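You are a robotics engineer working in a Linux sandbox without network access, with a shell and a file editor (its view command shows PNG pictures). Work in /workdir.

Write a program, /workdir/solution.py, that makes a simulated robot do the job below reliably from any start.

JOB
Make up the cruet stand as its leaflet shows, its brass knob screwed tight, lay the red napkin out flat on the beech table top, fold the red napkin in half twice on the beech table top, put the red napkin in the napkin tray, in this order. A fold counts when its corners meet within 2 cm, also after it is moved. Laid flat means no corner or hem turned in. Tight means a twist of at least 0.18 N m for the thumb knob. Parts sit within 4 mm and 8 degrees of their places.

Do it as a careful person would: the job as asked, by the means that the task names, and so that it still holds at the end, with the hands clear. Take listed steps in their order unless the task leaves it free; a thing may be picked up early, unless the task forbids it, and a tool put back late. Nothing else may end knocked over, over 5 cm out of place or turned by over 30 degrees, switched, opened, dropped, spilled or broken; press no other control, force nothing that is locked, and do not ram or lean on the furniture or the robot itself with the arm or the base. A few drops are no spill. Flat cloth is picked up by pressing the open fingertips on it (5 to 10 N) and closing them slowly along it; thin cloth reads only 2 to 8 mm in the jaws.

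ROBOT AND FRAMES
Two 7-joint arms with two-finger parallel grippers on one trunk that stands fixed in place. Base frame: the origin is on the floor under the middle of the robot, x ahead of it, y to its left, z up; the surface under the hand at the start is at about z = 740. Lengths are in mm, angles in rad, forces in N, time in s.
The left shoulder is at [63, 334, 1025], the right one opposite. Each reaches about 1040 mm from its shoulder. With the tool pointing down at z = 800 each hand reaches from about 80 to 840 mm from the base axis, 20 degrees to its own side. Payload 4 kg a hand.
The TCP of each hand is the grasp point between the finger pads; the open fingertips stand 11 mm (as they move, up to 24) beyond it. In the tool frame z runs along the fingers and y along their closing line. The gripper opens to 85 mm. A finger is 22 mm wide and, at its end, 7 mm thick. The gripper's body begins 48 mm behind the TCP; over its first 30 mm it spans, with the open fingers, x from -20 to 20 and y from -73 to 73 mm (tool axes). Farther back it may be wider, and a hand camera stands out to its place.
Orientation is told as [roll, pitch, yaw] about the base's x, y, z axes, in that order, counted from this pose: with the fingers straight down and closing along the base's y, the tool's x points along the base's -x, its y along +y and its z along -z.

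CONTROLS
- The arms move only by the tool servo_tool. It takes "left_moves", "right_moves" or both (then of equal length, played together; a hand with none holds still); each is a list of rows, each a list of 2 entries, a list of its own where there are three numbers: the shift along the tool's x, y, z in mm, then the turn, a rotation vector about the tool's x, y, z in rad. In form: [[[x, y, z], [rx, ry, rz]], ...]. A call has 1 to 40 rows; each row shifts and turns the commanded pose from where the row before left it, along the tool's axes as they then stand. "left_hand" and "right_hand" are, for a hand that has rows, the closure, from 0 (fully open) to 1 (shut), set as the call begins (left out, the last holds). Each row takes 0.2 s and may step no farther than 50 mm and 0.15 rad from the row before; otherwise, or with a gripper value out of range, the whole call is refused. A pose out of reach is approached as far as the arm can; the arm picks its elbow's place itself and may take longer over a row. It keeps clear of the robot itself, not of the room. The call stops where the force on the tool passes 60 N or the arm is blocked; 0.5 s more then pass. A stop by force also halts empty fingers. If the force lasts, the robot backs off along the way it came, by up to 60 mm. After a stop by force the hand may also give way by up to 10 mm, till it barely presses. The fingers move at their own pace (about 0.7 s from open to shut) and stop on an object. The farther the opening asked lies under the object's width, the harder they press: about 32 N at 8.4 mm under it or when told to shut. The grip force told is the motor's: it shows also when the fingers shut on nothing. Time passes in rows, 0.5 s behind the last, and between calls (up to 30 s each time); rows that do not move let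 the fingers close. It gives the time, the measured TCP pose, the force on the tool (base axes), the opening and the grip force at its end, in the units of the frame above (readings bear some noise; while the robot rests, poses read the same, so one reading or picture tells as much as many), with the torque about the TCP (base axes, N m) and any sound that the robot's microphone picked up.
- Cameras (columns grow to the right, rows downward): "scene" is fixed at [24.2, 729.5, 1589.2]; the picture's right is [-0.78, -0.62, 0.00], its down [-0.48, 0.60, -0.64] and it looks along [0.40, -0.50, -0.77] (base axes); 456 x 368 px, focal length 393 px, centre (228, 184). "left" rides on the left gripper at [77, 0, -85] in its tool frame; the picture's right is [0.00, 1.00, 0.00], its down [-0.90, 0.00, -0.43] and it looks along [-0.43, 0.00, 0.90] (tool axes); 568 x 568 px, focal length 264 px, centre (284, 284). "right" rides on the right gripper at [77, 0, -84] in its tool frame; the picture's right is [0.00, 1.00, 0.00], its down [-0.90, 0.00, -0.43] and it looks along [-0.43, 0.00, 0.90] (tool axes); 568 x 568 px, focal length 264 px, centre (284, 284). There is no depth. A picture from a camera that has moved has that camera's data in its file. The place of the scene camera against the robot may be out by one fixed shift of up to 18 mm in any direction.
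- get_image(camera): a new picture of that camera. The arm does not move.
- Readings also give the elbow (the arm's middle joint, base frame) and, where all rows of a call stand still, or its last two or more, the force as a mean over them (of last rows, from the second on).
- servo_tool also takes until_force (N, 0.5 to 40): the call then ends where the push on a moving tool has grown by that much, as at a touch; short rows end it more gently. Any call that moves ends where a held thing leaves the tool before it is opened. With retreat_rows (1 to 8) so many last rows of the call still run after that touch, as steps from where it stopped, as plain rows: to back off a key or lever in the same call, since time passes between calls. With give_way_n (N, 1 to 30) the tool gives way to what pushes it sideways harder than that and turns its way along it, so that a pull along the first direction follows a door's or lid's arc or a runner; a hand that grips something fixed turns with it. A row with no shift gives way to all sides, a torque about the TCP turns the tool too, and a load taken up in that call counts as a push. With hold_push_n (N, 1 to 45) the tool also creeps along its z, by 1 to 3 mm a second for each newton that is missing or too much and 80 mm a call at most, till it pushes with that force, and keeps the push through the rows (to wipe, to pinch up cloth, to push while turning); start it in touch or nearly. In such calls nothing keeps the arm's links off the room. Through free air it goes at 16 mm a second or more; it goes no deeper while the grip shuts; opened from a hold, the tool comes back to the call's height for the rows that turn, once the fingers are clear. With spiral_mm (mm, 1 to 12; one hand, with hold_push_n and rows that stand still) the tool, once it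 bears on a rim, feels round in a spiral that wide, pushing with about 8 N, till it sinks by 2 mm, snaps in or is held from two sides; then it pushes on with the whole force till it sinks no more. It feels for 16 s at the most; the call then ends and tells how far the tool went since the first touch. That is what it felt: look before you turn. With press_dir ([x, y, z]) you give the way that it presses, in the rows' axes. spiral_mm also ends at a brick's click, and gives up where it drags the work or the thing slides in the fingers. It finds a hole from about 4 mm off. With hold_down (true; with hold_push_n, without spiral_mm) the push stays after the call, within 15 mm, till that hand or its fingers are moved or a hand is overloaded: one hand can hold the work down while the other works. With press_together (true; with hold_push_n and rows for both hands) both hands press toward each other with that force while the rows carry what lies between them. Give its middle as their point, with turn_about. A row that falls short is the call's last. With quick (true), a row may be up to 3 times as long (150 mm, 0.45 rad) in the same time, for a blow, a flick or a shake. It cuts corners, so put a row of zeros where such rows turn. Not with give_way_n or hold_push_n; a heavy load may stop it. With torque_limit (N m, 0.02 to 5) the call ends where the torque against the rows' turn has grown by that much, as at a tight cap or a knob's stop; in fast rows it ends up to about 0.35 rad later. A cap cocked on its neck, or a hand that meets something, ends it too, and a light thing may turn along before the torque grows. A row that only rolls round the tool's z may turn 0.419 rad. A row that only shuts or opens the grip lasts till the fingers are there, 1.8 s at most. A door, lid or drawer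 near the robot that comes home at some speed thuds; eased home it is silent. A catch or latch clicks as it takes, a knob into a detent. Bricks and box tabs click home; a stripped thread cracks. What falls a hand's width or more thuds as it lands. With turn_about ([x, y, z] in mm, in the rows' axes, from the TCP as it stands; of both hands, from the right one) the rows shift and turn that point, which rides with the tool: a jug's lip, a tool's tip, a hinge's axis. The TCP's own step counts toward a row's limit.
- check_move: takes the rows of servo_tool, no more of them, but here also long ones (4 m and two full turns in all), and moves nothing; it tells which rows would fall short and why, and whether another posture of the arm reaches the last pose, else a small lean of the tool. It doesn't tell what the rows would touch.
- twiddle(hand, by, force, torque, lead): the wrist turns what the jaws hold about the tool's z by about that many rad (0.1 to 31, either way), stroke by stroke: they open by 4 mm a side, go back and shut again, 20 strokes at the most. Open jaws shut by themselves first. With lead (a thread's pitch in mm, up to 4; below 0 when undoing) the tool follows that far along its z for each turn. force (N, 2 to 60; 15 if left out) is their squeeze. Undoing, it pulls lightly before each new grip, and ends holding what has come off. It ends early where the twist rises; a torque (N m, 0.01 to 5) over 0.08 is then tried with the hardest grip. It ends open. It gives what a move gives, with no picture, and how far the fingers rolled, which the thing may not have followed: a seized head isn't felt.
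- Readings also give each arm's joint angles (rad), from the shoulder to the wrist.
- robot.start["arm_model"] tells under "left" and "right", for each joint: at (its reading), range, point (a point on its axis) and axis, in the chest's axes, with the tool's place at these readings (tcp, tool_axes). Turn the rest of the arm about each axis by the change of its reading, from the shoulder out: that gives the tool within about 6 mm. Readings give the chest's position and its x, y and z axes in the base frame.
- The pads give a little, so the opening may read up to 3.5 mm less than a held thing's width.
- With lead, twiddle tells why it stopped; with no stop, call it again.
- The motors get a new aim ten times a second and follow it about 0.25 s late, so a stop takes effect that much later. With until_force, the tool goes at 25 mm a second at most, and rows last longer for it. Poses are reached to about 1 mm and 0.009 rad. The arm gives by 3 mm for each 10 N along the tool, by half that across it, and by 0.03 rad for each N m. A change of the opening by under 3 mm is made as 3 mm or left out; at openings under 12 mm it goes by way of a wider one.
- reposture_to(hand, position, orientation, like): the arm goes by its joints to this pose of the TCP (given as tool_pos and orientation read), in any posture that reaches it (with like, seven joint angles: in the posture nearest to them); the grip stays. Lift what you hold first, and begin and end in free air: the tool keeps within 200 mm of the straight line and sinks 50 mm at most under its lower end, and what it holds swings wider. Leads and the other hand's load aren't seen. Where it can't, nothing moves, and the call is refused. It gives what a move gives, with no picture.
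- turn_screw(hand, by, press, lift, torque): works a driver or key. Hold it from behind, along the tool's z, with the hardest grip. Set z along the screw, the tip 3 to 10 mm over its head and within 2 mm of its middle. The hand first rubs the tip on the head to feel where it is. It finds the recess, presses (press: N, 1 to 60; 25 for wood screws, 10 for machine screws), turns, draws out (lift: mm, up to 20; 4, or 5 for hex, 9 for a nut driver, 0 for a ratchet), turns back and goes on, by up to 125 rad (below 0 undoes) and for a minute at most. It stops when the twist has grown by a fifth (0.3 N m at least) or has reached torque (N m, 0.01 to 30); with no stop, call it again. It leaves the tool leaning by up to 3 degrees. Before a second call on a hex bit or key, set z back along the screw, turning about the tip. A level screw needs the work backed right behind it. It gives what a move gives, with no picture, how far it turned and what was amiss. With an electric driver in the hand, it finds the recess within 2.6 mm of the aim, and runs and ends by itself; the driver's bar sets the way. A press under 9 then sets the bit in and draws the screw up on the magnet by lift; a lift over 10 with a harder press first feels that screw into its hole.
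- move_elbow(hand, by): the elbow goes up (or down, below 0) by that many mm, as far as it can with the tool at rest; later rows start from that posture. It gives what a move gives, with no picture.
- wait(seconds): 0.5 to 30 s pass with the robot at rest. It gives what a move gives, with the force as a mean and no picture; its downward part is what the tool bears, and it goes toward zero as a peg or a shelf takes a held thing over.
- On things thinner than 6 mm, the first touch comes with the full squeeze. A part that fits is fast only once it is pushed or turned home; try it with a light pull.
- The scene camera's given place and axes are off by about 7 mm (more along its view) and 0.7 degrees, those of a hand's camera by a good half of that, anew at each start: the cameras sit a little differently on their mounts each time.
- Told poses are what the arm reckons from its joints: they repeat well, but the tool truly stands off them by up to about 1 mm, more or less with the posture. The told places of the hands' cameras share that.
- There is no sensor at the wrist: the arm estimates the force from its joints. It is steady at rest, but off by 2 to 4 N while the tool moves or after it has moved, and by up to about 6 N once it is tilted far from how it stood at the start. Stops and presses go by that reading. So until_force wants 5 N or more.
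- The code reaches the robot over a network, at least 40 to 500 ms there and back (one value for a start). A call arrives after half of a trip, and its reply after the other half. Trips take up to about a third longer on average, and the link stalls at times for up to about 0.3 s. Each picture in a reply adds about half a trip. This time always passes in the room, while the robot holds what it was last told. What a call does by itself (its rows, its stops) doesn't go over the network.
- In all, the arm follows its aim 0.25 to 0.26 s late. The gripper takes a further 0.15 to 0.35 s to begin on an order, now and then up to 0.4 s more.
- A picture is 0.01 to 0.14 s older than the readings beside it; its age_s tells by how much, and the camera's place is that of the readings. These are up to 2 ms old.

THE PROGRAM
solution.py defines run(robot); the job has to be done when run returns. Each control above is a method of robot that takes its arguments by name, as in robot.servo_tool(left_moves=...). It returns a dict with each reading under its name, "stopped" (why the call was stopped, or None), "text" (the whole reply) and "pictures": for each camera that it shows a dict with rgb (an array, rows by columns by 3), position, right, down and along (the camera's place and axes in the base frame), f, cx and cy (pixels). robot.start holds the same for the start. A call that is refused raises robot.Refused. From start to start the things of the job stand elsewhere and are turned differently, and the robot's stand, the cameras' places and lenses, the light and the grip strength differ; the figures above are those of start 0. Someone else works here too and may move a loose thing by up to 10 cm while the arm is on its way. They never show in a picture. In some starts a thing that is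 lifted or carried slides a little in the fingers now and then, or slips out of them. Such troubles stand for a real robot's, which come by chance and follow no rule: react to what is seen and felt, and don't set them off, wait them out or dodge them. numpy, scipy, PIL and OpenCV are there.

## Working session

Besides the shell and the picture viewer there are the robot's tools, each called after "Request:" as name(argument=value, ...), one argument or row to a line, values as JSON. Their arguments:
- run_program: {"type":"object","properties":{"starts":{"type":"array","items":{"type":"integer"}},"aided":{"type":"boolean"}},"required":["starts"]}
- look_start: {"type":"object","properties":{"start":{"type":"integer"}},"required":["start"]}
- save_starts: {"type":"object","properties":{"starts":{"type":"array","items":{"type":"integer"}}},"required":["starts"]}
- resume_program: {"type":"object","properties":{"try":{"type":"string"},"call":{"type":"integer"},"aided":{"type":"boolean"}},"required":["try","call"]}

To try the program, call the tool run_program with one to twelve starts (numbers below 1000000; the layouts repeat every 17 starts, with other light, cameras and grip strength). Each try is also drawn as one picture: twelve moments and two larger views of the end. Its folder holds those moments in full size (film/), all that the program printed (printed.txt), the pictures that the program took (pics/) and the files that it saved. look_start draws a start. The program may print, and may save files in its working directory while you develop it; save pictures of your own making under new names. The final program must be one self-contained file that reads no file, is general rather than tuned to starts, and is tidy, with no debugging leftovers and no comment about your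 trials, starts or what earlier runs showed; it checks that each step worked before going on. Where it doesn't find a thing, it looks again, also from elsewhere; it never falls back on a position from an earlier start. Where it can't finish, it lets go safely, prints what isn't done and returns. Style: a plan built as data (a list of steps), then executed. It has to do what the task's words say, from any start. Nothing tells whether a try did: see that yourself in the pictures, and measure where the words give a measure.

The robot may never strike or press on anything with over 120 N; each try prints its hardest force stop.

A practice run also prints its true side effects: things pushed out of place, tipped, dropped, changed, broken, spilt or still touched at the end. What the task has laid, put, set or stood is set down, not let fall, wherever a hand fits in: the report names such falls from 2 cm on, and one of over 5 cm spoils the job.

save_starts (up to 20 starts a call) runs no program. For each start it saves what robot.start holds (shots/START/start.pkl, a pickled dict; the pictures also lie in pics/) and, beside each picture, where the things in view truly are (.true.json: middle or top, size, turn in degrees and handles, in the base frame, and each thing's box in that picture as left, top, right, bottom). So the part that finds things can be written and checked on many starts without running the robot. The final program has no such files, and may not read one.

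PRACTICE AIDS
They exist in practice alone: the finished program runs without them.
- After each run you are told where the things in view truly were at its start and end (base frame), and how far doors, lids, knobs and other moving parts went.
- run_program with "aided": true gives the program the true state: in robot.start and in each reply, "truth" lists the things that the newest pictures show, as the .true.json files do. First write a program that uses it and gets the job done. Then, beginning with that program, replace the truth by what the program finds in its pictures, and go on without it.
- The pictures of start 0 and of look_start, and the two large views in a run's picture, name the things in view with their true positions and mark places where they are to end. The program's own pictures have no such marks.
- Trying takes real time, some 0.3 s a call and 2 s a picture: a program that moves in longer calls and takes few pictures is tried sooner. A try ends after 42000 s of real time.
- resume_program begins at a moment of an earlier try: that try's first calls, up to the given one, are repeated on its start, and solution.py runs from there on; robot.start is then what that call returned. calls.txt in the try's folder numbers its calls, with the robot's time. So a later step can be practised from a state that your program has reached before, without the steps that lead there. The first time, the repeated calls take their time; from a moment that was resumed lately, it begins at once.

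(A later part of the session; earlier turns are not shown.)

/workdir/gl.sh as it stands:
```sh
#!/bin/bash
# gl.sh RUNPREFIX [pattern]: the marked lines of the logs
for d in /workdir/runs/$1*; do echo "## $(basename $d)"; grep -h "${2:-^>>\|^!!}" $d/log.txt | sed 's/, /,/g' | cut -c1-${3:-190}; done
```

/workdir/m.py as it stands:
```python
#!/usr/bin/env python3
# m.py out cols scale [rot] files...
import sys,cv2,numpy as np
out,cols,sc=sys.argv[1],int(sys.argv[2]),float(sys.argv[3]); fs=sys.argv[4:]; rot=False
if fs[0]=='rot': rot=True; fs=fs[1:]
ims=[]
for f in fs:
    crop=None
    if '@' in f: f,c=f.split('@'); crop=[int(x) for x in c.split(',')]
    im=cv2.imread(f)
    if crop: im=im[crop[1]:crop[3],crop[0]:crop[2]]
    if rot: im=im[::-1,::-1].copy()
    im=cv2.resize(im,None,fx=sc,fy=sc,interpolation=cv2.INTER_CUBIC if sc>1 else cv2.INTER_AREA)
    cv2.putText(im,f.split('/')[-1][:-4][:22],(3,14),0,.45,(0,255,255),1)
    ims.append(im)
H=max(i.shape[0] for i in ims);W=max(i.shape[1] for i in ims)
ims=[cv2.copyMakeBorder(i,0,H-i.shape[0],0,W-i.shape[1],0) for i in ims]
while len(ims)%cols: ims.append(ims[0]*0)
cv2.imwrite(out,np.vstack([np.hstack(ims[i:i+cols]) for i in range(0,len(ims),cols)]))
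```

Request:
run_program(
  starts=[2,11,15,34,38,39,42,43,44,46,47,50],
  aided=true,
)

```text
start 2: the program ran to its end; ended at 1277 s after 598 calls; force stops 0; side effects: none; picture: runs/124_start2/film.png
truly, at the start (base frame, mm): cruet stand middle [568.0, 281.0, 803.0], turned -31.0 degrees; handle post middle [463.0, 506.0, 796.0], turned -82.0 degrees; salt shaker middle [351.0, 174.0, 778.0], turned -4.0 degrees; pepper shaker middle [368.0, 572.0, 778.0], turned -167.0 degrees; sesame oil cruet middle [409.0, 251.0, 784.0], turned 179.0 degrees; rice vinegar cruet middle [576.0, 489.0, 784.0], turned 133.0 degrees; thumb knob middle [425.0, 579.0, 751.0], turned -160.0 degrees; red napkin middle [774.0, -150.0, 770.0], its own corners [[703.0, -42.0, 759.0], [700.0, -229.0, 756.0], [863.0, -250.0, 757.0], [843.0, -71.0, 757.0]], 32% lying open; beech table top top [648.0, 100.0, 740.0], turned -90.0 degrees; napkin tray top [458.0, -220.0, 745.0], turned -90.0 degrees; napkin tray middle [458.0, -220.0, 754.0], turned -90.0 degrees; linen basket middle [773.0, -151.0, 758.0], turned -85.0 degrees; peg board middle [433.0, 502.0, 755.0], turned -82.0 degrees
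truly, at the end (base frame, mm): cruet stand middle [601.0, 495.0, 803.0], turned -24.0 degrees; handle post middle [601.0, 495.0, 810.0], turned -90.0 degrees; salt shaker middle [550.0, 475.0, 790.0], turned 13.0 degrees; pepper shaker middle [620.0, 444.0, 790.0], turned -54.0 degrees; sesame oil cruet middle [580.0, 547.0, 796.0], turned 105.0 degrees; rice vinegar cruet middle [653.0, 515.0, 796.0], turned 164.0 degrees; thumb knob middle [601.0, 495.0, 865.0], turned 169.0 degrees; red napkin middle [462.0, -217.0, 752.0], its own corners [[552.0, -156.0, 746.0], [539.0, -147.0, 761.0], [537.0, -156.0, 755.0], [526.0, -149.0, 746.0]], 26% lying open; beech table top top [648.0, 100.0, 740.0], turned -90.0 degrees; napkin tray top [458.0, -220.0, 745.0], turned -90.0 degrees; napkin tray middle [458.0, -220.0, 754.0], turned -90.0 degrees; peg board middle [433.0, 502.0, 755.0], turned -82.0 degrees; splash collar middle [423.0, -515.0, 753.0], turned -90.0 degrees; linen basket middle [773.0, -152.0, 758.0], turned -84.0 degrees
Trouble with 'put the rice vinegar cruet in its well': the rice vinegar cruet has turned in the fingers
All steps are done.

start 11: the program ran to its end; ended at 1511 s after 675 calls; force stops 0; side effects: none; picture: runs/124_start11/film.png
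truly, at the start (base frame, mm): cruet stand middle [611.0, 259.0, 803.0], turned -75.0 degrees; handle post middle [358.0, 446.0, 796.0], turned -90.0 degrees; salt shaker middle [397.0, 312.0, 778.0], turned -30.0 degrees; pepper shaker middle [563.0, 85.0, 778.0], turned 154.0 degrees; sesame oil cruet middle [321.0, 279.0, 784.0], turned -99.0 degrees; rice vinegar cruet middle [333.0, 134.0, 784.0], turned 38.0 degrees; thumb knob middle [450.0, 394.0, 751.0], turned -83.0 degrees; red napkin middle [721.0, -228.0, 770.0], its own corners [[686.0, -103.0, 759.0], [625.0, -281.0, 756.0], [775.0, -350.0, 757.0], [810.0, -174.0, 757.0]], 32% lying open; beech table top top [598.0, 0.0, 740.0], turned -90.0 degrees; napkin tray top [408.0, -320.0, 745.0], turned -90.0 degrees; napkin tray middle [408.0, -320.0, 754.0], turned -90.0 degrees; peg board middle [328.0, 446.0, 755.0], turned -90.0 degrees; leaflet middle [827.0, 230.0, 873.0], turned -90.0 degrees; linen basket middle [719.0, -229.0, 758.0], turned -102.0 degrees
truly, at the end (base frame, mm): cruet stand middle [612.0, 393.0, 803.0], turned -69.0 degrees; handle post middle [611.0, 393.0, 810.0], turned -84.0 degrees; salt shaker middle [561.0, 414.0, 790.0], turned -38.0 degrees; pepper shaker middle [590.0, 341.0, 790.0], turned -145.0 degrees; sesame oil cruet middle [634.0, 442.0, 796.0], turned 130.0 degrees; rice vinegar cruet middle [662.0, 370.0, 796.0], turned -173.0 degrees; thumb knob middle [612.0, 393.0, 865.0], turned -114.0 degrees; red napkin middle [418.0, -320.0, 755.0], its own corners [[500.0, -242.0, 747.0], [482.0, -243.0, 758.0], [503.0, -236.0, 750.0], [357.0, -382.0, 759.0]], 25% lying open; beech table top top [598.0, 0.0, 740.0], turned -90.0 degrees; napkin tray top [408.0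, -320.0, 745.0], turned -90.0 degrees; napkin tray middle [408.0, -320.0, 754.0], turned -90.0 degrees; peg board middle [327.0, 447.0, 755.0], turned -90.0 degrees; splash collar middle [373.0, -615.0, 753.0], turned -90.0 degrees; linen basket middle [719.0, -229.0, 758.0], turned -102.0 degrees
All steps are done.

start 15: the program ran to its end; ended at 1183 s after 541 calls; force stops 0; side effects: none; picture: runs/124_start15/film.png
truly, at the start (base frame, mm): cruet stand middle [669.0, 289.0, 803.0], turned 38.0 degrees; handle post middle [435.0, 493.0, 796.0], turned -93.0 degrees; salt shaker middle [427.0, 377.0, 778.0], turned -131.0 degrees; pepper shaker middle [499.0, 169.0, 778.0], turned 22.0 degrees; sesame oil cruet middle [603.0, 469.0, 784.0], turned -74.0 degrees; rice vinegar cruet middle [436.0, 311.0, 784.0], turned -118.0 degrees; thumb knob middle [355.0, 541.0, 751.0], turned 91.0 degrees; red napkin middle [724.0, -161.0, 770.0], its own corners [[630.0, -71.0, 759.0], [669.0, -254.0, 756.0], [833.0, -237.0, 757.0], [773.0, -68.0, 757.0]], 31% lying open; beech table top top [648.0, 50.0, 740.0], turned -90.0 degrees; napkin tray top [458.0, -270.0, 745.0], turned -90.0 degrees; napkin tray middle [458.0, -270.0, 754.0], turned -90.0 degrees; linen basket middle [723.0, -162.0, 758.0], turned -72.0 degrees; peg board middle [405.0, 495.0, 755.0], turned -94.0 degrees
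truly, at the end (base frame, mm): cruet stand middle [670.0, 445.0, 803.0], turned 33.0 degrees; handle post middle [670.0, 444.0, 810.0], turned -88.0 degrees; salt shaker middle [659.0, 390.0, 790.0], turned -45.0 degrees; pepper shaker middle [724.0, 434.0, 790.0], turned -177.0 degrees; sesame oil cruet middle [616.0, 456.0, 796.0], turned -86.0 degrees; rice vinegar cruet middle [682.0, 499.0, 796.0], turned 91.0 degrees; thumb knob middle [670.0, 445.0, 865.0], turned 135.0 degrees; red napkin middle [471.0, -288.0, 755.0], its own corners [[569.0, -237.0, 760.0], [403.0, -291.0, 760.0], [566.0, -236.0, 752.0], [549.0, -235.0, 746.0]], 23% lying open; beech table top top [648.0, 50.0, 740.0], turned -90.0 degrees; napkin tray top [458.0, -270.0, 745.0], turned -90.0 degrees; napkin tray middle [458.0, -270.0, 754.0], turned -90.0 degrees; peg board middle [406.0, 494.0, 755.0], turned -94.0 degrees; linen basket middle [722.0, -162.0, 758.0], turned -71.0 degrees; splash collar middle [423.0, -565.0, 753.0], turned -90.0 degrees
All steps are done.

start 34: the program ran to its end; ended at 1819 s after 794 calls; force stops 0; side effects: tt napkin is still touched; picture: runs/124_start34/film.png
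truly, at the start (base frame, mm): cruet stand middle [625.0, 358.0, 803.0], turned -108.0 degrees; handle post middle [487.0, 543.0, 796.0], turned -90.0 degrees; salt shaker middle [344.0, 370.0, 778.0], turned -42.0 degrees; pepper shaker middle [376.0, 288.0, 778.0], turned 62.0 degrees; sesame oil cruet middle [481.0, 378.0, 784.0], turned -110.0 degrees; rice vinegar cruet middle [376.0, 443.0, 784.0], turned -11.0 degrees; thumb knob middle [441.0, 585.0, 751.0], turned -153.0 degrees; red napkin middle [765.0, -213.0, 770.0], its own corners [[749.0, -84.0, 759.0], [663.0, -251.0, 756.0], [801.0, -341.0, 757.0], [862.0, -172.0, 757.0]], 32% lying open; beech table top top [648.0, 100.0, 740.0], turned -90.0 degrees; napkin tray top [458.0, -220.0, 745.0], turned -90.0 degrees; peg board middle [457.0, 543.0, 755.0], turned -90.0 degrees; napkin tray middle [458.0, -220.0, 754.0], turned -90.0 degrees; leaflet middle [848.0, 332.0, 873.0], turned -89.0 degrees
truly, at the end (base frame, mm): cruet stand middle [631.0, 495.0, 803.0], turned -108.0 degrees; handle post middle [631.0, 495.0, 810.0], turned -75.0 degrees; salt shaker middle [605.0, 545.0, 790.0], turned -102.0 degrees; pepper shaker middle [582.0, 470.0, 790.0], turned 77.0 degrees; sesame oil cruet middle [680.0, 520.0, 796.0], turned -57.0 degrees; rice vinegar cruet middle [656.0, 446.0, 796.0], turned 117.0 degrees; thumb knob middle [631.0, 495.0, 865.0], turned -140.0 degrees; red napkin middle [501.0, 153.0, 969.0], its own corners [[478.0, 324.0, 849.0], [458.0, 240.0, 1061.0], [451.0, 11.0, 1075.0], [505.0, 44.0, 805.0]], 24% lying open; beech table top top [648.0, 100.0, 740.0], turned -90.0 degrees; napkin tray top [458.0, -220.0, 745.0], turned -90.0 degrees; napkin tray middle [458.0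, -220.0, 754.0], turned -90.0 degrees
Trouble with 'put the sesame oil cruet in its well': the sesame oil cruet has turned in the fingers
Trouble with 'lay the napkin out flat': the napkin would not lie flat

start 38: the program ran to its end; ended at 916 s after 363 calls; force stops 0; side effects: tt pepper broken; picture: runs/124_start38/film.png
truly, at the start (base frame, mm): cruet stand middle [565.0, 253.0, 803.0], turned -69.0 degrees; handle post middle [419.0, 491.0, 796.0], turned -93.0 degrees; salt shaker middle [400.0, 207.0, 778.0], turned 45.0 degrees; pepper shaker middle [279.0, 488.0, 778.0], turned 118.0 degrees; sesame oil cruet middle [468.0, 397.0, 784.0], turned -160.0 degrees; rice vinegar cruet middle [373.0, 306.0, 784.0], turned 91.0 degrees; thumb knob middle [346.0, 537.0, 756.0], turned 165.0 degrees; red napkin middle [661.0, -243.0, 770.0], its own corners [[610.0, -124.0, 759.0], [573.0, -307.0, 756.0], [730.0, -357.0, 757.0], [742.0, -178.0, 757.0]], 32% lying open; beech table top top [598.0, 50.0, 740.0], turned -90.0 degrees; napkin tray top [408.0, -270.0, 745.0], turned -90.0 degrees; leaflet middle [800.0, 292.0, 873.0], turned -86.0 degrees; napkin tray middle [408.0, -270.0, 754.0], turned -90.0 degrees; peg board middle [389.0, 492.0, 755.0], turned -93.0 degrees; linen basket middle [659.0, -244.0, 758.0], turned -95.0 degrees
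truly, at the end (base frame, mm): cruet stand middle [565.0, 253.0, 803.0], turned -69.0 degrees; handle post middle [565.0, 254.0, 810.0], turned -82.0 degrees; salt shaker middle [400.0, 207.0, 778.0], turned 45.0 degrees; sesame oil cruet middle [588.0, 304.0, 796.0], turned 87.0 degrees; rice vinegar cruet middle [616.0, 230.0, 796.0], turned -120.0 degrees; thumb knob middle [565.0, 253.0, 865.0], turned 156.0 degrees; red napkin middle [661.0, -243.0, 770.0], its own corners [[610.0, -124.0, 759.0], [573.0, -307.0, 756.0], [730.0, -357.0, 757.0], [742.0, -178.0, 757.0]], 32% lying open; beech table top top [598.0, 50.0, 740.0], turned -90.0 degrees; napkin tray top [408.0, -270.0, 745.0], turned -90.0 degrees; leaflet middle [800.0, 292.0, 873.0], turned -86.0 degrees; splash collar middle [373.0, -565.0, 753.0], turned -90.0 degrees; napkin tray middle [408.0, -270.0, 754.0], turned -90.0 degrees; peg board middle [394.0, 489.0, 755.0], turned -92.0 degrees; enamel pot middle [548.0, -685.0, 781.0], turned -90.0 degrees
Trouble with 'put the pepper shaker in its well': stopped in row 3 (left hand): the held thing left the tool; the commanded pose is now the measured one
Trouble with 'put the pepper shaker in its well': the pepper shaker was not found
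Trouble with 'put the pepper shaker in its well': the pepper shaker was not found
Not done: put the pepper shaker in its well; put the salt shaker in its well; make room on the beech top; make sure the knob is tight; check the cruet stand; find the tray and the basket; lay the napkin out flat; fold the napkin in half; check the first fold; fold the napkin in half again; check the second fold; put the napkin in the tray; check the napkin in the tray

start 39: the program ran to its end; ended at 1608 s after 772 calls; force stops 0; side effects: tt napkin is still touched; picture: runs/124_start39/film.png
truly, at the start (base frame, mm): cruet stand middle [660.0, 368.0, 803.0], turned 120.0 degrees; handle post middle [409.0, 408.0, 796.0], turned -94.0 degrees; salt shaker middle [703.0, 171.0, 778.0], turned -126.0 degrees; pepper shaker middle [574.0, 91.0, 778.0], turned 171.0 degrees; sesame oil cruet middle [377.0, 173.0, 784.0], turned -54.0 degrees; rice vinegar cruet middle [369.0, 283.0, 784.0], turned -117.0 degrees; thumb knob middle [306.0, 410.0, 751.0], turned -31.0 degrees; red napkin middle [753.0, -267.0, 770.0], its own corners [[737.0, -138.0, 759.0], [651.0, -304.0, 756.0], [788.0, -395.0, 757.0], [850.0, -226.0, 757.0]], 32% lying open; beech table top top [648.0, 0.0, 740.0], turned -90.0 degrees; napkin tray top [458.0, -320.0, 745.0], turned -90.0 degrees; napkin tray middle [458.0, -320.0, 754.0], turned -90.0 degrees; linen basket middle [752.0, -267.0, 758.0], turned -111.0 degrees; peg board middle [379.0, 410.0, 755.0], turned -94.0 degrees; brass thumb nut middle [483.0, 781.0, 748.0], turned -90.0 degrees; brass thumb nut middle [483.0, 839.0, 748.0], turned -90.0 degrees
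truly, at the end (base frame, mm): cruet stand middle [666.0, 397.0, 803.0], turned 119.0 degrees; handle post middle [665.0, 396.0, 810.0], turned -98.0 degrees; salt shaker middle [719.0, 381.0, 790.0], turned 39.0 degrees; pepper shaker middle [681.0, 449.0, 790.0], turned 67.0 degrees; sesame oil cruet middle [650.0, 343.0, 796.0], turned 15.0 degrees; rice vinegar cruet middle [613.0, 411.0, 796.0], turned -109.0 degrees; thumb knob middle [666.0, 397.0, 865.0], turned -48.0 degrees; red napkin middle [376.0, 79.0, 746.0], its own corners [[507.0, 100.0, 742.0], [346.0, 224.0, 744.0], [502.0, 97.0, 741.0], [307.0, -30.0, 741.0]], 36% lying open; beech table top top [648.0, 0.0, 740.0], turned -90.0 degrees; napkin tray top [458.0, -320.0, 745.0], turned -90.0 degrees; peg board middle [382.0, 428.0, 755.0], turned -105.0 degrees; napkin tray middle [458.0, -320.0, 754.0], turned -90.0 degrees
Trouble with 'fold the napkin in half again': the left hand cannot reach [521. -70. 834.]
Trouble with 'fold the napkin in half again': the right hand cannot reach [ 421. -103.  899.]
Trouble while letting go: the right hand cannot reach [492.  90. 844.]
Trouble with 'check the first fold': the corners of the napkin do not meet

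start 42: the program ran to its end; ended at 1247 s after 533 calls; force stops 0; side effects: none; picture: runs/124_start42/film.png
truly, at the start (base frame, mm): cruet stand middle [722.0, 333.0, 803.0], turned 86.0 degrees; handle post middle [576.0, 414.0, 796.0], turned -94.0 degrees; salt shaker middle [560.0, 324.0, 778.0], turned 139.0 degrees; pepper shaker middle [465.0, 137.0, 778.0], turned -166.0 degrees; sesame oil cruet middle [462.0, 338.0, 784.0], turned 166.0 degrees; rice vinegar cruet middle [605.0, 94.0, 784.0], turned 30.0 degrees; thumb knob middle [544.0, 172.0, 751.0], turned 118.0 degrees; red napkin middle [842.0, -280.0, 770.0], its own corners [[729.0, -217.0, 759.0], [812.0, -384.0, 756.0], [966.0, -328.0, 757.0], [867.0, -178.0, 757.0]], 32% lying open; beech table top top [748.0, 0.0, 740.0], turned -90.0 degrees; napkin tray top [558.0, -320.0, 745.0], turned -90.0 degrees; peg board middle [546.0, 416.0, 755.0], turned -94.0 degrees; napkin tray middle [558.0, -320.0, 754.0], turned -90.0 degrees
truly, at the end (base frame, mm): cruet stand middle [727.0, 395.0, 803.0], turned 85.0 degrees; handle post middle [727.0, 395.0, 810.0], turned -98.0 degrees; salt shaker middle [763.0, 352.0, 790.0], turned -87.0 degrees; pepper shaker middle [770.0, 432.0, 790.0], turned 50.0 degrees; sesame oil cruet middle [684.0, 360.0, 796.0], turned -134.0 degrees; rice vinegar cruet middle [691.0, 438.0, 796.0], turned -19.0 degrees; thumb knob middle [727.0, 395.0, 865.0], turned 123.0 degrees; red napkin middle [547.0, -338.0, 752.0], its own corners [[620.0, -271.0, 750.0], [623.0, -275.0, 746.0], [639.0, -282.0, 752.0], [590.0, -255.0, 748.0]], 26% lying open; beech table top top [748.0, 0.0, 740.0], turned -90.0 degrees; napkin tray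 top [558.0, -320.0, 745.0], turned -90.0 degrees; napkin tray middle [558.0, -320.0, 754.0], turned -90.0 degrees; peg board middle [546.0, 416.0, 755.0], turned -94.0 degrees; linen basket middle [840.0, -282.0, 758.0], turned -57.0 degrees; splash collar middle [523.0, -615.0, 753.0], turned -90.0 degrees
Trouble with 'lay the napkin out flat': the napkin is not in the right hand
All steps are done.

start 43: the program ran to its end; ended at 1463 s after 669 calls; force stops 0; side effects: none; picture: runs/124_start43/film.png
truly, at the start (base frame, mm): cruet stand middle [713.0, 286.0, 803.0], turned -107.0 degrees; handle post middle [474.0, 369.0, 796.0], turned -90.0 degrees; salt shaker middle [661.0, 56.0, 778.0], turned -145.0 degrees; pepper shaker middle [393.0, 155.0, 778.0], turned 102.0 degrees; sesame oil cruet middle [511.0, 15.0, 784.0], turned -92.0 degrees; rice vinegar cruet middle [544.0, 281.0, 784.0], turned -110.0 degrees; thumb knob middle [389.0, 411.0, 756.0], turned -48.0 degrees; red napkin middle [860.0, -357.0, 770.0], its own corners [[746.0, -296.0, 759.0], [832.0, -462.0, 756.0], [985.0, -403.0, 757.0], [883.0, -255.0, 757.0]], 32% lying open; beech table top top [698.0, -50.0, 740.0], turned -90.0 degrees; napkin tray top [508.0, -370.0, 745.0], turned -90.0 degrees; napkin tray middle [508.0, -370.0, 754.0], turned -90.0 degrees; peg board middle [444.0, 369.0, 755.0], turned -90.0 degrees; linen basket middle [860.0, -359.0, 758.0], turned -56.0 degrees; leaflet middle [928.0, 187.0, 873.0], turned -88.0 degrees
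truly, at the end (base frame, mm): cruet stand middle [712.0, 345.0, 803.0], turned -113.0 degrees; handle post middle [711.0, 344.0, 810.0], turned -103.0 degrees; salt shaker middle [690.0, 395.0, 790.0], turned 149.0 degrees; pepper shaker middle [661.0, 323.0, 790.0], turned 127.0 degrees; sesame oil cruet middle [763.0, 366.0, 796.0], turned 112.0 degrees; rice vinegar cruet middle [732.0, 293.0, 796.0], turned 5.0 degrees; thumb knob middle [712.0, 345.0, 865.0], turned -47.0 degrees; red napkin middle [510.0, -369.0, 753.0], its own corners [[591.0, -312.0, 746.0], [572.0, -304.0, 746.0], [602.0, -289.0, 750.0], [570.0, -295.0, 761.0]], 27% lying open; beech table top top [698.0, -50.0, 740.0], turned -90.0 degrees; napkin tray top [508.0, -370.0, 745.0], turned -90.0 degrees; napkin tray middle [508.0, -370.0, 754.0], turned -90.0 degrees; peg board middle [444.0, 369.0, 755.0], turned -90.0 degrees; splash collar middle [473.0, -665.0, 753.0], turned -90.0 degrees; linen basket middle [860.0, -359.0, 758.0], turned -56.0 degrees
Trouble with 'lay the napkin out flat': the napkin is not in the right hand
Trouble with 'lay the napkin out flat': the fingers do not get hold of the napkin
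Trouble with 'fold the napkin in half': the napkin is not in the left hand
All steps are done.

start 44: the program ran to its end; ended at 847 s after 442 calls; force stops 0; side effects: none; picture: runs/124_start44/film.png
truly, at the start (base frame, mm): cruet stand middle [633.0, 317.0, 803.0], turned -4.0 degrees; handle post middle [464.0, 329.0, 796.0], turned -92.0 degrees; salt shaker middle [339.0, 191.0, 778.0], turned -53.0 degrees; pepper shaker middle [556.0, 151.0, 778.0], turned -170.0 degrees; sesame oil cruet middle [529.0, 69.0, 784.0], turned -12.0 degrees; rice vinegar cruet middle [448.0, 1.0, 784.0], turned 9.0 degrees; thumb knob middle [353.0, 390.0, 751.0], turned -68.0 degrees; red napkin middle [722.0, -320.0, 770.0], its own corners [[682.0, -197.0, 759.0], [629.0, -377.0, 756.0], [782.0, -439.0, 757.0], [809.0, -262.0, 757.0]], 32% lying open; beech table top top [648.0, -50.0, 740.0], turned -90.0 degrees; napkin tray top [458.0, -370.0, 745.0], turned -90.0 degrees; peg board middle [434.0, 330.0, 755.0], turned -92.0 degrees; napkin tray middle [458.0, -370.0, 754.0], turned -90.0 degrees; linen basket middle [721.0, -321.0, 758.0], turned -100.0 degrees; leaflet middle [869.0, 173.0, 873.0], turned -87.0 degrees
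truly, at the end (base frame, mm): cruet stand middle [633.0, 317.0, 803.0], turned -4.0 degrees; handle post middle [633.0, 317.0, 810.0], turned -81.0 degrees; salt shaker middle [339.0, 191.0, 778.0], turned -53.0 degrees; pepper shaker middle [556.0, 151.0, 778.0], turned -170.0 degrees; sesame oil cruet middle [529.0, 69.0, 784.0], turned -12.0 degrees; rice vinegar cruet middle [448.0, 1.0, 784.0], turned 9.0 degrees; thumb knob middle [433.0, 105.0, 754.0], turned -168.0 degrees; red napkin middle [722.0, -320.0, 770.0], its own corners [[682.0, -197.0, 759.0], [629.0, -377.0, 756.0], [782.0, -439.0, 757.0], [809.0, -262.0, 757.0]], 32% lying open; beech table top top [648.0, -50.0, 740.0], turned -90.0 degrees; napkin tray top [458.0, -370.0, 745.0], turned -90.0 degrees; peg board middle [434.0, 330.0, 755.0], turned -92.0 degrees; napkin tray middle [458.0, -370.0, 754.0], turned -90.0 degrees; splash collar middle [423.0, -665.0, 753.0], turned -90.0 degrees
Trouble with 'start the knob on the thread': the thumb knob would not stand upright
Trouble with 'start the knob on the thread': the thumb knob is no longer where it was
Trouble with 'start the knob on the thread': the thumb knob would not stand upright
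Not done: start the knob on the thread; screw the knob down; bring the wells within reach; put the rice vinegar cruet in its well; put the sesame oil cruet in its well; put the pepper shaker in its well; put the salt shaker in its well; make room on the beech top; make sure the knob is tight; check the cruet stand; find the tray and the basket; lay the napkin out flat; fold the napkin in half; check the first fold; fold the napkin in half again; check the second fold; put the napkin in the tray; check the napkin in the tray

start 46: the program ran to its end; ended at 1306 s after 572 calls; force stops 0; side effects: none; picture: runs/124_start46/film.png
truly, at the start (base frame, mm): cruet stand middle [590.0, 251.0, 803.0], turned -155.0 degrees; handle post middle [467.0, 420.0, 796.0], turned -74.0 degrees; salt shaker middle [394.0, 246.0, 778.0], turned 158.0 degrees; pepper shaker middle [336.0, 480.0, 778.0], turned 87.0 degrees; sesame oil cruet middle [319.0, 317.0, 784.0], turned 26.0 degrees; rice vinegar cruet middle [383.0, 64.0, 784.0], turned -24.0 degrees; thumb knob middle [335.0, 191.0, 751.0], turned 137.0 degrees; red napkin middle [719.0, -308.0, 770.0], its own corners [[713.0, -179.0, 759.0], [615.0, -338.0, 756.0], [746.0, -439.0, 757.0], [819.0, -275.0, 757.0]], 32% lying open; beech table top top [598.0, 0.0, 740.0], turned -90.0 degrees; napkin tray top [408.0, -320.0, 745.0], turned -90.0 degrees; peg board middle [438.0, 412.0, 755.0], turned -74.0 degrees; napkin tray middle [408.0, -320.0, 754.0], turned -90.0 degrees; leaflet middle [816.0, 255.0, 873.0], turned -95.0 degrees
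truly, at the end (base frame, mm): cruet stand middle [610.0, 396.0, 803.0], turned -155.0 degrees; handle post middle [609.0, 395.0, 810.0], turned -93.0 degrees; salt shaker middle [629.0, 447.0, 790.0], turned 34.0 degrees; pepper shaker middle [558.0, 415.0, 790.0], turned 61.0 degrees; sesame oil cruet middle [662.0, 376.0, 796.0], turned 168.0 degrees; rice vinegar cruet middle [591.0, 344.0, 796.0], turned 52.0 degrees; thumb knob middle [610.0, 396.0, 865.0], turned 126.0 degrees; red napkin middle [410.0, -325.0, 754.0], its own corners [[498.0, -268.0, 747.0], [426.0, -265.0, 747.0], [472.0, -256.0, 746.0], [492.0, -259.0, 754.0]], 23% lying open; beech table top top [598.0, 0.0, 740.0], turned -90.0 degrees; napkin tray top [408.0, -320.0, 745.0], turned -90.0 degrees; napkin tray middle [408.0, -320.0, 754.0], turned -90.0 degrees; peg board middle [438.0, 412.0, 755.0], turned -74.0 degrees; splash collar middle [373.0, -615.0, 753.0], turned -90.0 degrees; linen basket middle [717.0, -308.0, 758.0], turned -115.0 degrees
All steps are done.

start 47: the program ran to its end; ended at 1734 s after 828 calls; force stops 0; side effects: tt napkin is still touched; picture: runs/124_start47/film.png
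truly, at the start (base frame, mm): cruet stand middle [671.0, 417.0, 803.0], turned 101.0 degrees; handle post middle [466.0, 494.0, 796.0], turned -102.0 degrees; salt shaker middle [585.0, 541.0, 778.0], turned -48.0 degrees; pepper shaker middle [565.0, 174.0, 778.0], turned 53.0 degrees; sesame oil cruet middle [415.0, 179.0, 784.0], turned 151.0 degrees; rice vinegar cruet middle [404.0, 423.0, 784.0], turned 0.0 degrees; thumb knob middle [404.0, 589.0, 751.0], turned 107.0 degrees; red napkin middle [766.0, -114.0, 770.0], its own corners [[735.0, 12.0, 759.0], [669.0, -163.0, 756.0], [816.0, -238.0, 757.0], [857.0, -63.0, 757.0]], 32% lying open; beech table top top [698.0, 100.0, 740.0], turned -90.0 degrees; napkin tray top [508.0, -220.0, 745.0], turned -90.0 degrees; peg board middle [436.0, 500.0, 755.0], turned -102.0 degrees; napkin tray middle [508.0, -220.0, 754.0], turned -90.0 degrees
truly, at the end (base frame, mm): cruet stand middle [710.0, 495.0, 803.0], turned 94.0 degrees; red napkin middle [579.0, 223.0, 777.0], its own corners [[600.0, 113.0, 771.0], [581.0, 148.0, 750.0], [625.0, 280.0, 740.0], [620.0, 256.0, 761.0]], 23% lying open; beech table top top [698.0, 100.0, 740.0], turned -90.0 degrees; napkin tray top [508.0, -220.0, 745.0], turned -90.0 degrees; peg board middle [436.0, 500.0, 755.0], turned -102.0 degrees; linen basket middle [764.0, -115.0, 758.0], turned -104.0 degrees; leaflet middle [921.0, 282.0, 873.0], turned -86.0 degrees; napkin tray middle [508.0, -220.0, 754.0], turned -90.0 degrees
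Trouble with 'lay the napkin out flat': the napkin would not lie flat
Trouble with 'fold the napkin in half again': stopped in row 16 (right hand): the arm was blocked (hand on the other arm); the commanded pose is now the measured one
Trouble with 'check the first fold': the corners of the napkin do not meet

start 50: the program ran to its end; ended at 690 s after 253 calls; force stops 0; side effects: none; picture: runs/124_start50/film.png
truly, at the start (base frame, mm): cruet stand middle [702.0, 249.0, 803.0], turned -81.0 degrees; handle post middle [561.0, 331.0, 796.0], turned -88.0 degrees; salt shaker middle [431.0, 137.0, 778.0], turned -94.0 degrees; pepper shaker middle [549.0, 237.0, 778.0], turned -71.0 degrees; sesame oil cruet middle [449.0, 38.0, 784.0], turned 39.0 degrees; rice vinegar cruet middle [577.0, 98.0, 784.0], turned 77.0 degrees; thumb knob middle [634.0, 85.0, 751.0], turned -90.0 degrees; red napkin middle [793.0, -384.0, 770.0], its own corners [[738.0, -266.0, 759.0], [707.0, -451.0, 756.0], [866.0, -495.0, 757.0], [872.0, -315.0, 757.0]], 31% lying open; beech table top top [748.0, -100.0, 740.0], turned -90.0 degrees; napkin tray top [558.0, -420.0, 745.0], turned -90.0 degrees; napkin tray middle [558.0, -420.0, 754.0], turned -90.0 degrees; peg board middle [531.0, 330.0, 755.0], turned -88.0 degrees; linen basket middle [791.0, -385.0, 758.0], turned -93.0 degrees
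truly, at the end (base frame, mm): cruet stand middle [702.0, 249.0, 803.0], turned -84.0 degrees; handle post middle [702.0, 249.0, 810.0], turned -100.0 degrees; salt shaker middle [431.0, 137.0, 778.0], turned -94.0 degrees; pepper shaker middle [549.0, 237.0, 778.0], turned -71.0 degrees; sesame oil cruet middle [531.0, 55.0, 784.0], turned 17.0 degrees; rice vinegar cruet middle [744.0, 214.0, 796.0], turned -140.0 degrees; thumb knob middle [702.0, 249.0, 865.0], turned 137.0 degrees; red napkin middle [793.0, -384.0, 770.0], its own corners [[738.0, -266.0, 759.0], [707.0, -451.0, 756.0], [866.0, -495.0, 757.0], [872.0, -315.0, 757.0]], 31% lying open; beech table top top [748.0, -100.0, 740.0], turned -90.0 degrees; napkin tray top [558.0, -420.0, 745.0], turned -90.0 degrees; peg board middle [531.0, 330.0, 755.0], turned -88.0 degrees; napkin tray middle [558.0, -420.0, 754.0], turned -90.0 degrees; leaflet middle [945.0, 17.0, 873.0], turned -82.0 degrees
Trouble with 'put the sesame oil cruet in its well': the cruet stand does not show clearly
Trouble with 'put the sesame oil cruet in its well': the cruet stand does not show clearly
Trouble with 'put the sesame oil cruet in its well': the cruet stand does not show clearly
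Not done: put the sesame oil cruet in its well; put the pepper shaker in its well; put the salt shaker in its well; make room on the beech top; make sure the knob is tight; check the cruet stand; find the tray and the basket; lay the napkin out flat; fold the napkin in half; check the first fold; fold the napkin in half again; check the second fold; put the napkin in the tray; check the napkin in the tray
```

```bash
cd /workdir; ./gl.sh 124 "^>> strip\|^>> packet\|^>> stowed\|>>   pull \|size" 110
```

```text
## 124_start11
>> strip call 593 t 1392.6 open 0.54 area 0.502 01 [592,255,744] [-31,7,12] 32 [533,-55,741] [37,12,5]
>>   size [333. 172.] 1.0
>>   pull 170.0 273.3370563800601
>> packet call 639 t 1464.2 open 0.29 area 0.27 [[610,67,743],[597,80,749],[613,84,746],[419,-21,753]]
>>   size [168. 184.] 1.08
>> stowed call 675 t 1510.1 open 0.25 area 0.223 [[500,-242,747],[482,-243,758],[503,-236,750],[357,-382,759]]
>>   size [147. 173.] 0.89
## 124_start15
>> strip call 454 t 1056.7 open 0.5 area 0.468 30 [538,306,742] [20,-9,11] 21 [546,-6,742] [-60,-1,1]
>>   size [325. 159.] 0.94
>>   pull 180.0 262.55502819510383
>> packet call 504 t 1131.5 open 0.26 area 0.236 [[593,106,742],[433,38,752],[586,117,748],[566,114,742]]
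>>   size [169. 167.] 0.94
>> stowed call 541 t 1182.5 open 0.23 area 0.195 [[569,-237,760],[403,-291,760],[566,-236,752],[549,-235,746]]
>>   size [159. 163.] 0.78
## 124_start2
>> strip call 519 t 1173.6 open 0.51 area 0.485 30 [532,336,741] [20,-6,10] 21 [561,29,741] [-1,-6,16]
>>   size [327. 165.] 0.97
>>   pull 200.0 228.84486008893873
>> packet call 565 t 1237.4 open 0.27 area 0.238 order 3021 [576,130,741] [[29,-10,1],[18,-7,6],[18,-3,14]] SP
>>   size [167. 167.] 0.95
>> stowed call 598 t 1276.6 open 0.26 area 0.226 order 0321 [552,-156,746] [[-26,7,0],[-15,0,9],[-13,9,15]] SP
>>   size [158. 167.] 0.9
## 124_start34
## 124_start38
## 124_start39
>> strip call 491 t 1062.4 open 0.49 area 0.454 30 [543,225,741] [-38,1,10] 21 [546,-87,742] [-50,1,9]
>>   size [322. 157.] 0.91
>>   pull 110.0 230.04363783551287
>> strip call 508 t 1093.5 open 0.49 area 0.454 30 [543,225,741] [-38,1,10] 21 [546,-87,742] [-50,1,9]
>>   size [322. 157.] 0.91
>>   pull 110.0 230.27896803664794
>> strip call 538 t 1155.0 open 0.22 area 0.209 [[501,58,752],[515,-28,768],[401,-60,741],[530,59,741]]
>>   size [159. 167.] 0.42
## 124_start42
>> strip call 455 t 1129.3 open 0.52 area 0.479 12 [610,207,741] [17,-23,3] 03 [603,-109,742] [-22,10,10]
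>>   size [323. 167.] 0.96
>>   pull 140.0 204.55145823434373
>> packet call 500 t 1203.1 open 0.28 area 0.267 order 1302 [598,41,741] [[-24,34,2],[-7,16,4],[11,-18,6]] SPR
>>   size [169. 180.] 1.07
>> stowed call 533 t 1246.0 open 0.26 area 0.243 order 1302 [623,-275,746] [[-33,20,2],[-3,4,4],[16,-7,6]] SPR
>>   size [160. 178.] 0.97
## 124_start43
>> strip call 591 t 1352.7 open 0.51 area 0.478 01 [545,196,741] [-18,4,9] 32 [529,-109,743] [14,-3,11]
>>   size [330. 159.] 0.96
>>   pull 50.0 245.59514352820017
>> packet call 636 t 1418.1 open 0.29 area 0.265 order 0123 [561,145,741] [[-15,1,1],[18,12,6],[-13,1,19]] SPR
>>   size [169. 174.] 1.06
>> stowed call 669 t 1462.8 open 0.27 area 0.241 order 0123 [591,-312,746] [[-19,8,0],[11,23,4],[-21,17,15]] S
>>   size [168. 170.] 0.96
## 124_start44
## 124_start46
>> strip call 494 t 1177.1 open 0.5 area 0.46 01 [581,181,741] [-60,0,18] 32 [535,-125,743] [-34,-1,11]
>>   size [328. 156.] 0.92
>>   pull 100.0 182.37621304900347
>> packet call 539 t 1252.5 open 0.27 area 0.236 order 0213 [581,72,741] [[-20,12,0],[-65,9,1],[1,2,6]] SPREAD
>>   size [170. 159.] 0.94
>> stowed call 572 t 1305.6 open 0.23 area 0.205 order 2013 [472,-256,746] [[26,-12,1],[-46,-9,1],[20,-3,8]] S
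>>   size [147. 161.] 0.82
## 124_start47
>> strip call 719 t 1544.9 open 0.52 area 0.484 01 [556,416,744] [-18,-2,0] 23 [581,109,748] [-12,-7,5]
>>   size [336. 160.] 0.97
>>   pull 280.0 305.28895311481335
>> strip call 767 t 1619.9 open 0.32 area 0.282 order 1032 [515,212,741] [[21,-4,1],[-41,16,3],[-2,19,14]] SPR
>>   size [193. 175.] 0.56
## 124_start50
```

```bash
cd /workdir; ./gl.sh 124 "^>> look" 60 | awk '/##/{printf "\n%s:",$2;next}{printf " %s",$8}'; python3 m.py v/a.png 8 0.55 $(for s in 2 11 15 42 43 46 39 47; do ls runs/124_start$s/s*_strip.png | head -1; done) $(for s in 2 11 15 42 43 46; do ls runs/124_start$s/s*_packet.png | head -1; done)
```

```text
124_start11: 0.32 0.41 0.57 0.44 0.49 0.47 0.9 0.93 0.97
124_start15: 0.31 0.48 0.52 0.88 0.98
124_start2: 0.32 0.36 0.6 0.94 0.95
124_start34: 0.32 0.35 0.44 0.5 0.53 0.48 0.46 0.47 0.46 0.91 0.94 0.93 0.92
124_start38:
124_start39: 0.32 0.4 0.51 0.55 0.95 0.97 0.22 0.24 0.23 0.24 0.27 0.32 0.29 0.37 0.39
124_start42: 0.32 0.48 0.33 0.7 0.96
124_start43: 0.32 0.4 0.38 0.43 0.43 0.56 0.96 0.95
124_start44:
124_start46: 0.32 0.36 0.56 0.93 0.96 0.99
124_start47: 0.32 0.37 0.61 0.88 0.67 0.8 0.93 0.96 0.99 0.7 0.94 0.98 0.32 0.35
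124_start50:
```

View /workdir/v/a.png

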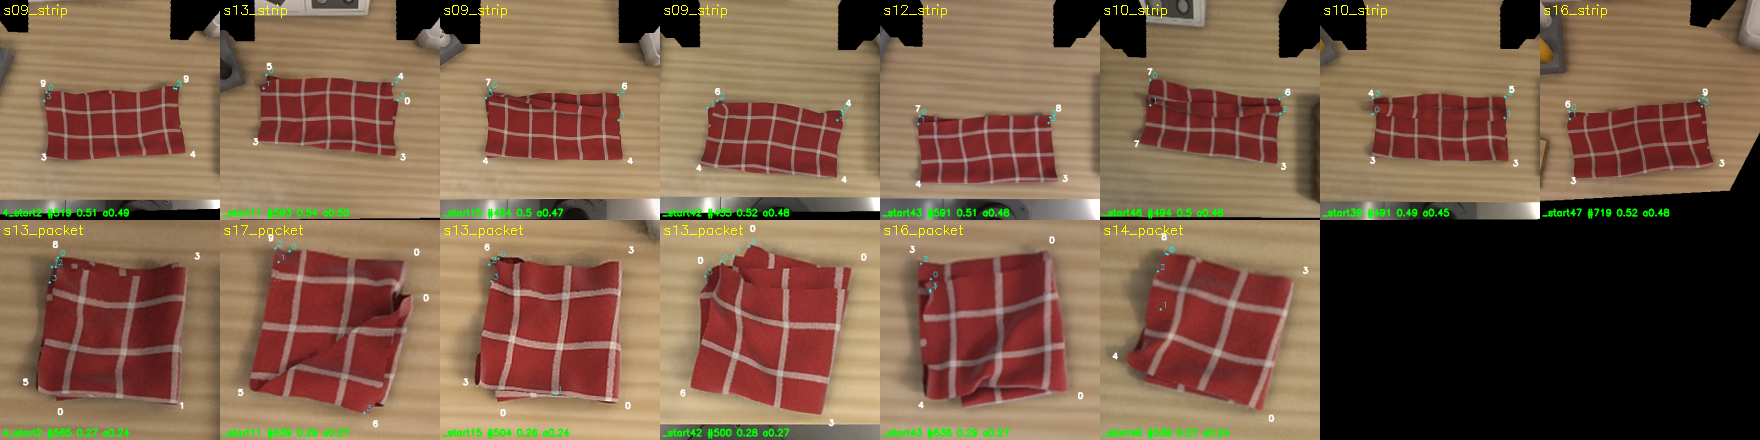

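```bash
cd /workdir; for s in 2 11 15 39 42 43 46 47; do echo "## $s"; awk '/== STEP fold the napkin in half [0-9]/{f=1;t=""} f{t=t"\n"$0} /^>> strip/{if(f){print t; exit}}' runs/124_start$s/log.txt | grep "^>>" | grep -v "same\|==" | sed 's/, /,/g; s/ tips//; s/>>  *//; s/,74[01]\]/]/g' | cut -c1-170; done; ./gl.sh 108 "^>> strip" 110 | grep -v "^##"
```

```text
## 2
scooped  #489 [[346,342,748],[342,39,745],[629,32,743],[617,330]] [([346,323,745],2.0),([348,61,745],9.9)]
pulled   #492 [[325,332,877],[318,28,874],[550,30,744],[531,324,742]] [([325,313,875],2.0),([324,50,875],9.9)]
goals [538,329] [553,34]
goals [539,332] [550,33]
down     #501 30 [532,324,743] [-36,6,11] 21 [549,30,745] [-49,-2,6] [([497,310,752],2.0),([506,50,752],9.9)]
stroked  #513 30 [532,336] [20,-6,10] 21 [561,29] [-1,-6,16] [([513,311,791],65.5),([523,49,794],66.4)]
strip call 519 t 1173.6 open 0.51 area 0.485 30 [532,336] [20,-6,10] 21 [561,29] [-1,-6,16]
## 11
scooped  #563 [[674,271,744],[401,243],[382,-44,746],[668,-43]] [([390,217,746],1.6),([383,-28,745],2.4)]
pulled   #566 [[565,258,742],[326,250,862],[324,-38,877],[540,-49]] [([325,223,875],1.6),([324,-22,876],2.4)]
goals [572,261] [542,-50]
goals [573,263] [537,-50]
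down     #575 01 [580,256,744] [-47,8,2] 32 [535,-52] [-39,25,13] [([527,233,752],1.6),([498,-10,753],2.4)]
stroked  #587 01 [592,255,744] [-31,7,12] 32 [533,-55] [37,12,5] [([543,231,791],66.4),([515,-13,791],66.4)]
strip call 593 t 1392.6 open 0.54 area 0.502 01 [592,255,744] [-31,7,12] 32 [533,-55] [37,12,5]
## 15
scooped  #425 [[383,329,748],[380,15,742],[664,0],[664,312]] [([384,305,745],2.0),([385,37,745],2.0)]
pulled   #428 [[324,318,878],[320,4,872],[544,-3],[538,306]] [([324,294,876],2.0),([325,26,875],2.0)]
goals [545,307] [552,-4]
goals [541,309] [550,-6]
down     #437 30 [537,308] [-40,1,15] 21 [543,-5,742] [-41,-1,8] [([499,285,752],2.0),([506,16,752],2.0)]
stroked  #449 30 [538,306,742] [20,-9,11] 21 [546,-6,742] [-60,-1,1] [([515,286,792],66.0),([523,17,792],66.3)]
strip call 454 t 1056.7 open 0.5 area 0.468 30 [538,306,742] [20,-9,11] 21 [546,-6,742] [-60,-1,1]
## 39
scooped  #462 [[355,249,748],[347,-63,745],[637,-76,742],[633,239]] [([355,229,745],1.9),([354,-40,745],1.9)]
pulled   #465 [[325,235,878],[318,-77,876],[544,-83,743],[537,228]] [([325,215,876],1.9),([325,-54,875],1.9)]
goals [543,227] [549,-84]
goals [539,234] [550,-84]
down     #474 30 [535,228] [-40,1,14] 21 [549,-83,743] [-48,-1,12] [([496,209,752],1.9),([507,-60,754],1.9)]
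stroked  #486 30 [543,225] [-38,1,10] 21 [546,-87,742] [-50,1,9] [([513,209,794],65.9),([524,-61,791],66.2)]
strip call 491 t 1062.4 open 0.49 area 0.454 30 [543,225] [-38,1,10] 21 [546,-87,742] [-50,1,9]
## 42
scooped  #425 [[733,-105],[733,212],[446,222,748],[455,-73,745]] [([447,199,747],1.6),([455,-61,745],1.6)]
pulled   #428 [[602,-104],[604,207],[370,218,876],[370,-78,876]] [([370,195,875],1.6),([370,-65,875],1.6)]
goals [611,208] [611,-110]
goals [607,208] [609,-110]
down     #437 12 [605,206] [-40,-4,12] 03 [602,-105,745] [-36,11,8] [([565,179,752],1.6),([567,-81,752],1.6)]
stroked  #449 12 [610,207] [17,-23,3] 03 [603,-109,742] [-22,10,10] [([581,180,791],66.3),([583,-82,790],65.9)]
strip call 455 t 1129.3 open 0.52 area 0.479 12 [610,207] [17,-23,3] 03 [603,-109,742] [-22,10,10]
## 43
scooped  #561 [[674,201],[389,181,744],[412,-126,744],[666,-103,750]] [([397,163,745],2.0),([411,-105,744],2.0)]
pulled   #564 [[533,196],[317,186,874],[324,-124,875],[521,-102,750]] [([324,167,876],2.0),([325,-103,875],2.0)]
goals [535,197] [532,-112]
goals [538,199] [526,-115]
down     #573 01 [536,195,745] [-49,2,6] 32 [520,-102,750] [-37,-10,1] [([494,178,752],2.0),([484,-90,751],2.0)]
stroked  #585 01 [545,196] [-18,4,9] 32 [529,-109,743] [14,-3,11] [([510,178,792],66.4),([502,-92,792],66.4)]
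strip call 591 t 1352.7 open 0.51 area 0.478 01 [545,196] [-18,4,9] 32 [529,-109,743] [14,-3,11]
## 46
scooped  #464 [[633,201,744],[353,187],[350,-118],[633,-109,743]] [([353,173,746],1.8),([350,-96,746],1.8)]
pulled   #467 [[559,184],[325,189,870],[325,-117,870],[542,-122,743]] [([325,175,875],1.8),([325,-95,875],1.8)]
goals [567,188] [536,-126]
goals [561,189] [541,-129]
down     #476 01 [572,181,742] [-55,1,4] 32 [536,-122,743] [-37,-2,5] [([517,167,752],1.8),([501,-102,752],1.8)]
stroked  #488 01 [581,181] [-60,0,18] 32 [535,-125,743] [-34,-1,11] [([533,166,791],65.5),([516,-103,792],66.1)]
strip call 494 t 1177.1 open 0.5 area 0.46 01 [581,181] [-60,0,18] 32 [535,-125,743] [-34,-1,11]
## 47
scooped  #690 [[686,397,744],[400,369,753],[408,76,743],[672,95,757]] [([401,358,746],2.0),([402,89,744],1.7)]
pulled   #693 [[549,411,744],[324,372,882],[320,80,865],[546,112,757]] [([325,361,875],2.0),([325,92,876],1.7)]
goals [552,414] [562,101]
goals [555,415] [553,99]
down     #702 01 [558,415,744] [-46,-12,15] 23 [498,113,754] [49,-4,3] [([512,392,752],2.0),([511,122,752],1.7)]
stroked  #714 01 [556,416,744] [-18,-2,0] 23 [581,109,748] [-12,-7,5] [([529,392,791],66.4),([528,122,790],66.1)]
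strip call 719 t 1544.9 open 0.52 area 0.484 01 [556,416,744] [-18,-2,0] 23 [581,109,748] [-12,-7,5]
>> strip call 489 t 1085.6 open 0.5 area 0.477 32 [503,110,741] [-5,-21,8] 01 [427,-196,741] [19,-16,8]
>> strip call 445 t 1008.8 open 0.48 area 0.454 01 [377,259,741] [20,7,4] 32 [485,-30,741] [-41,-12,1]
>> strip call 618 t 1256.1 open 0.51 area 0.46 03 [402,124,741] [5,0,8] 12 [421,-192,741] [-7,12,1]
>> strip call 735 t 1754.1 open 0.49 area 0.455 01 [428,222,741] [6,-7,3] 32 [490,-89,741] [14,1,4]
```

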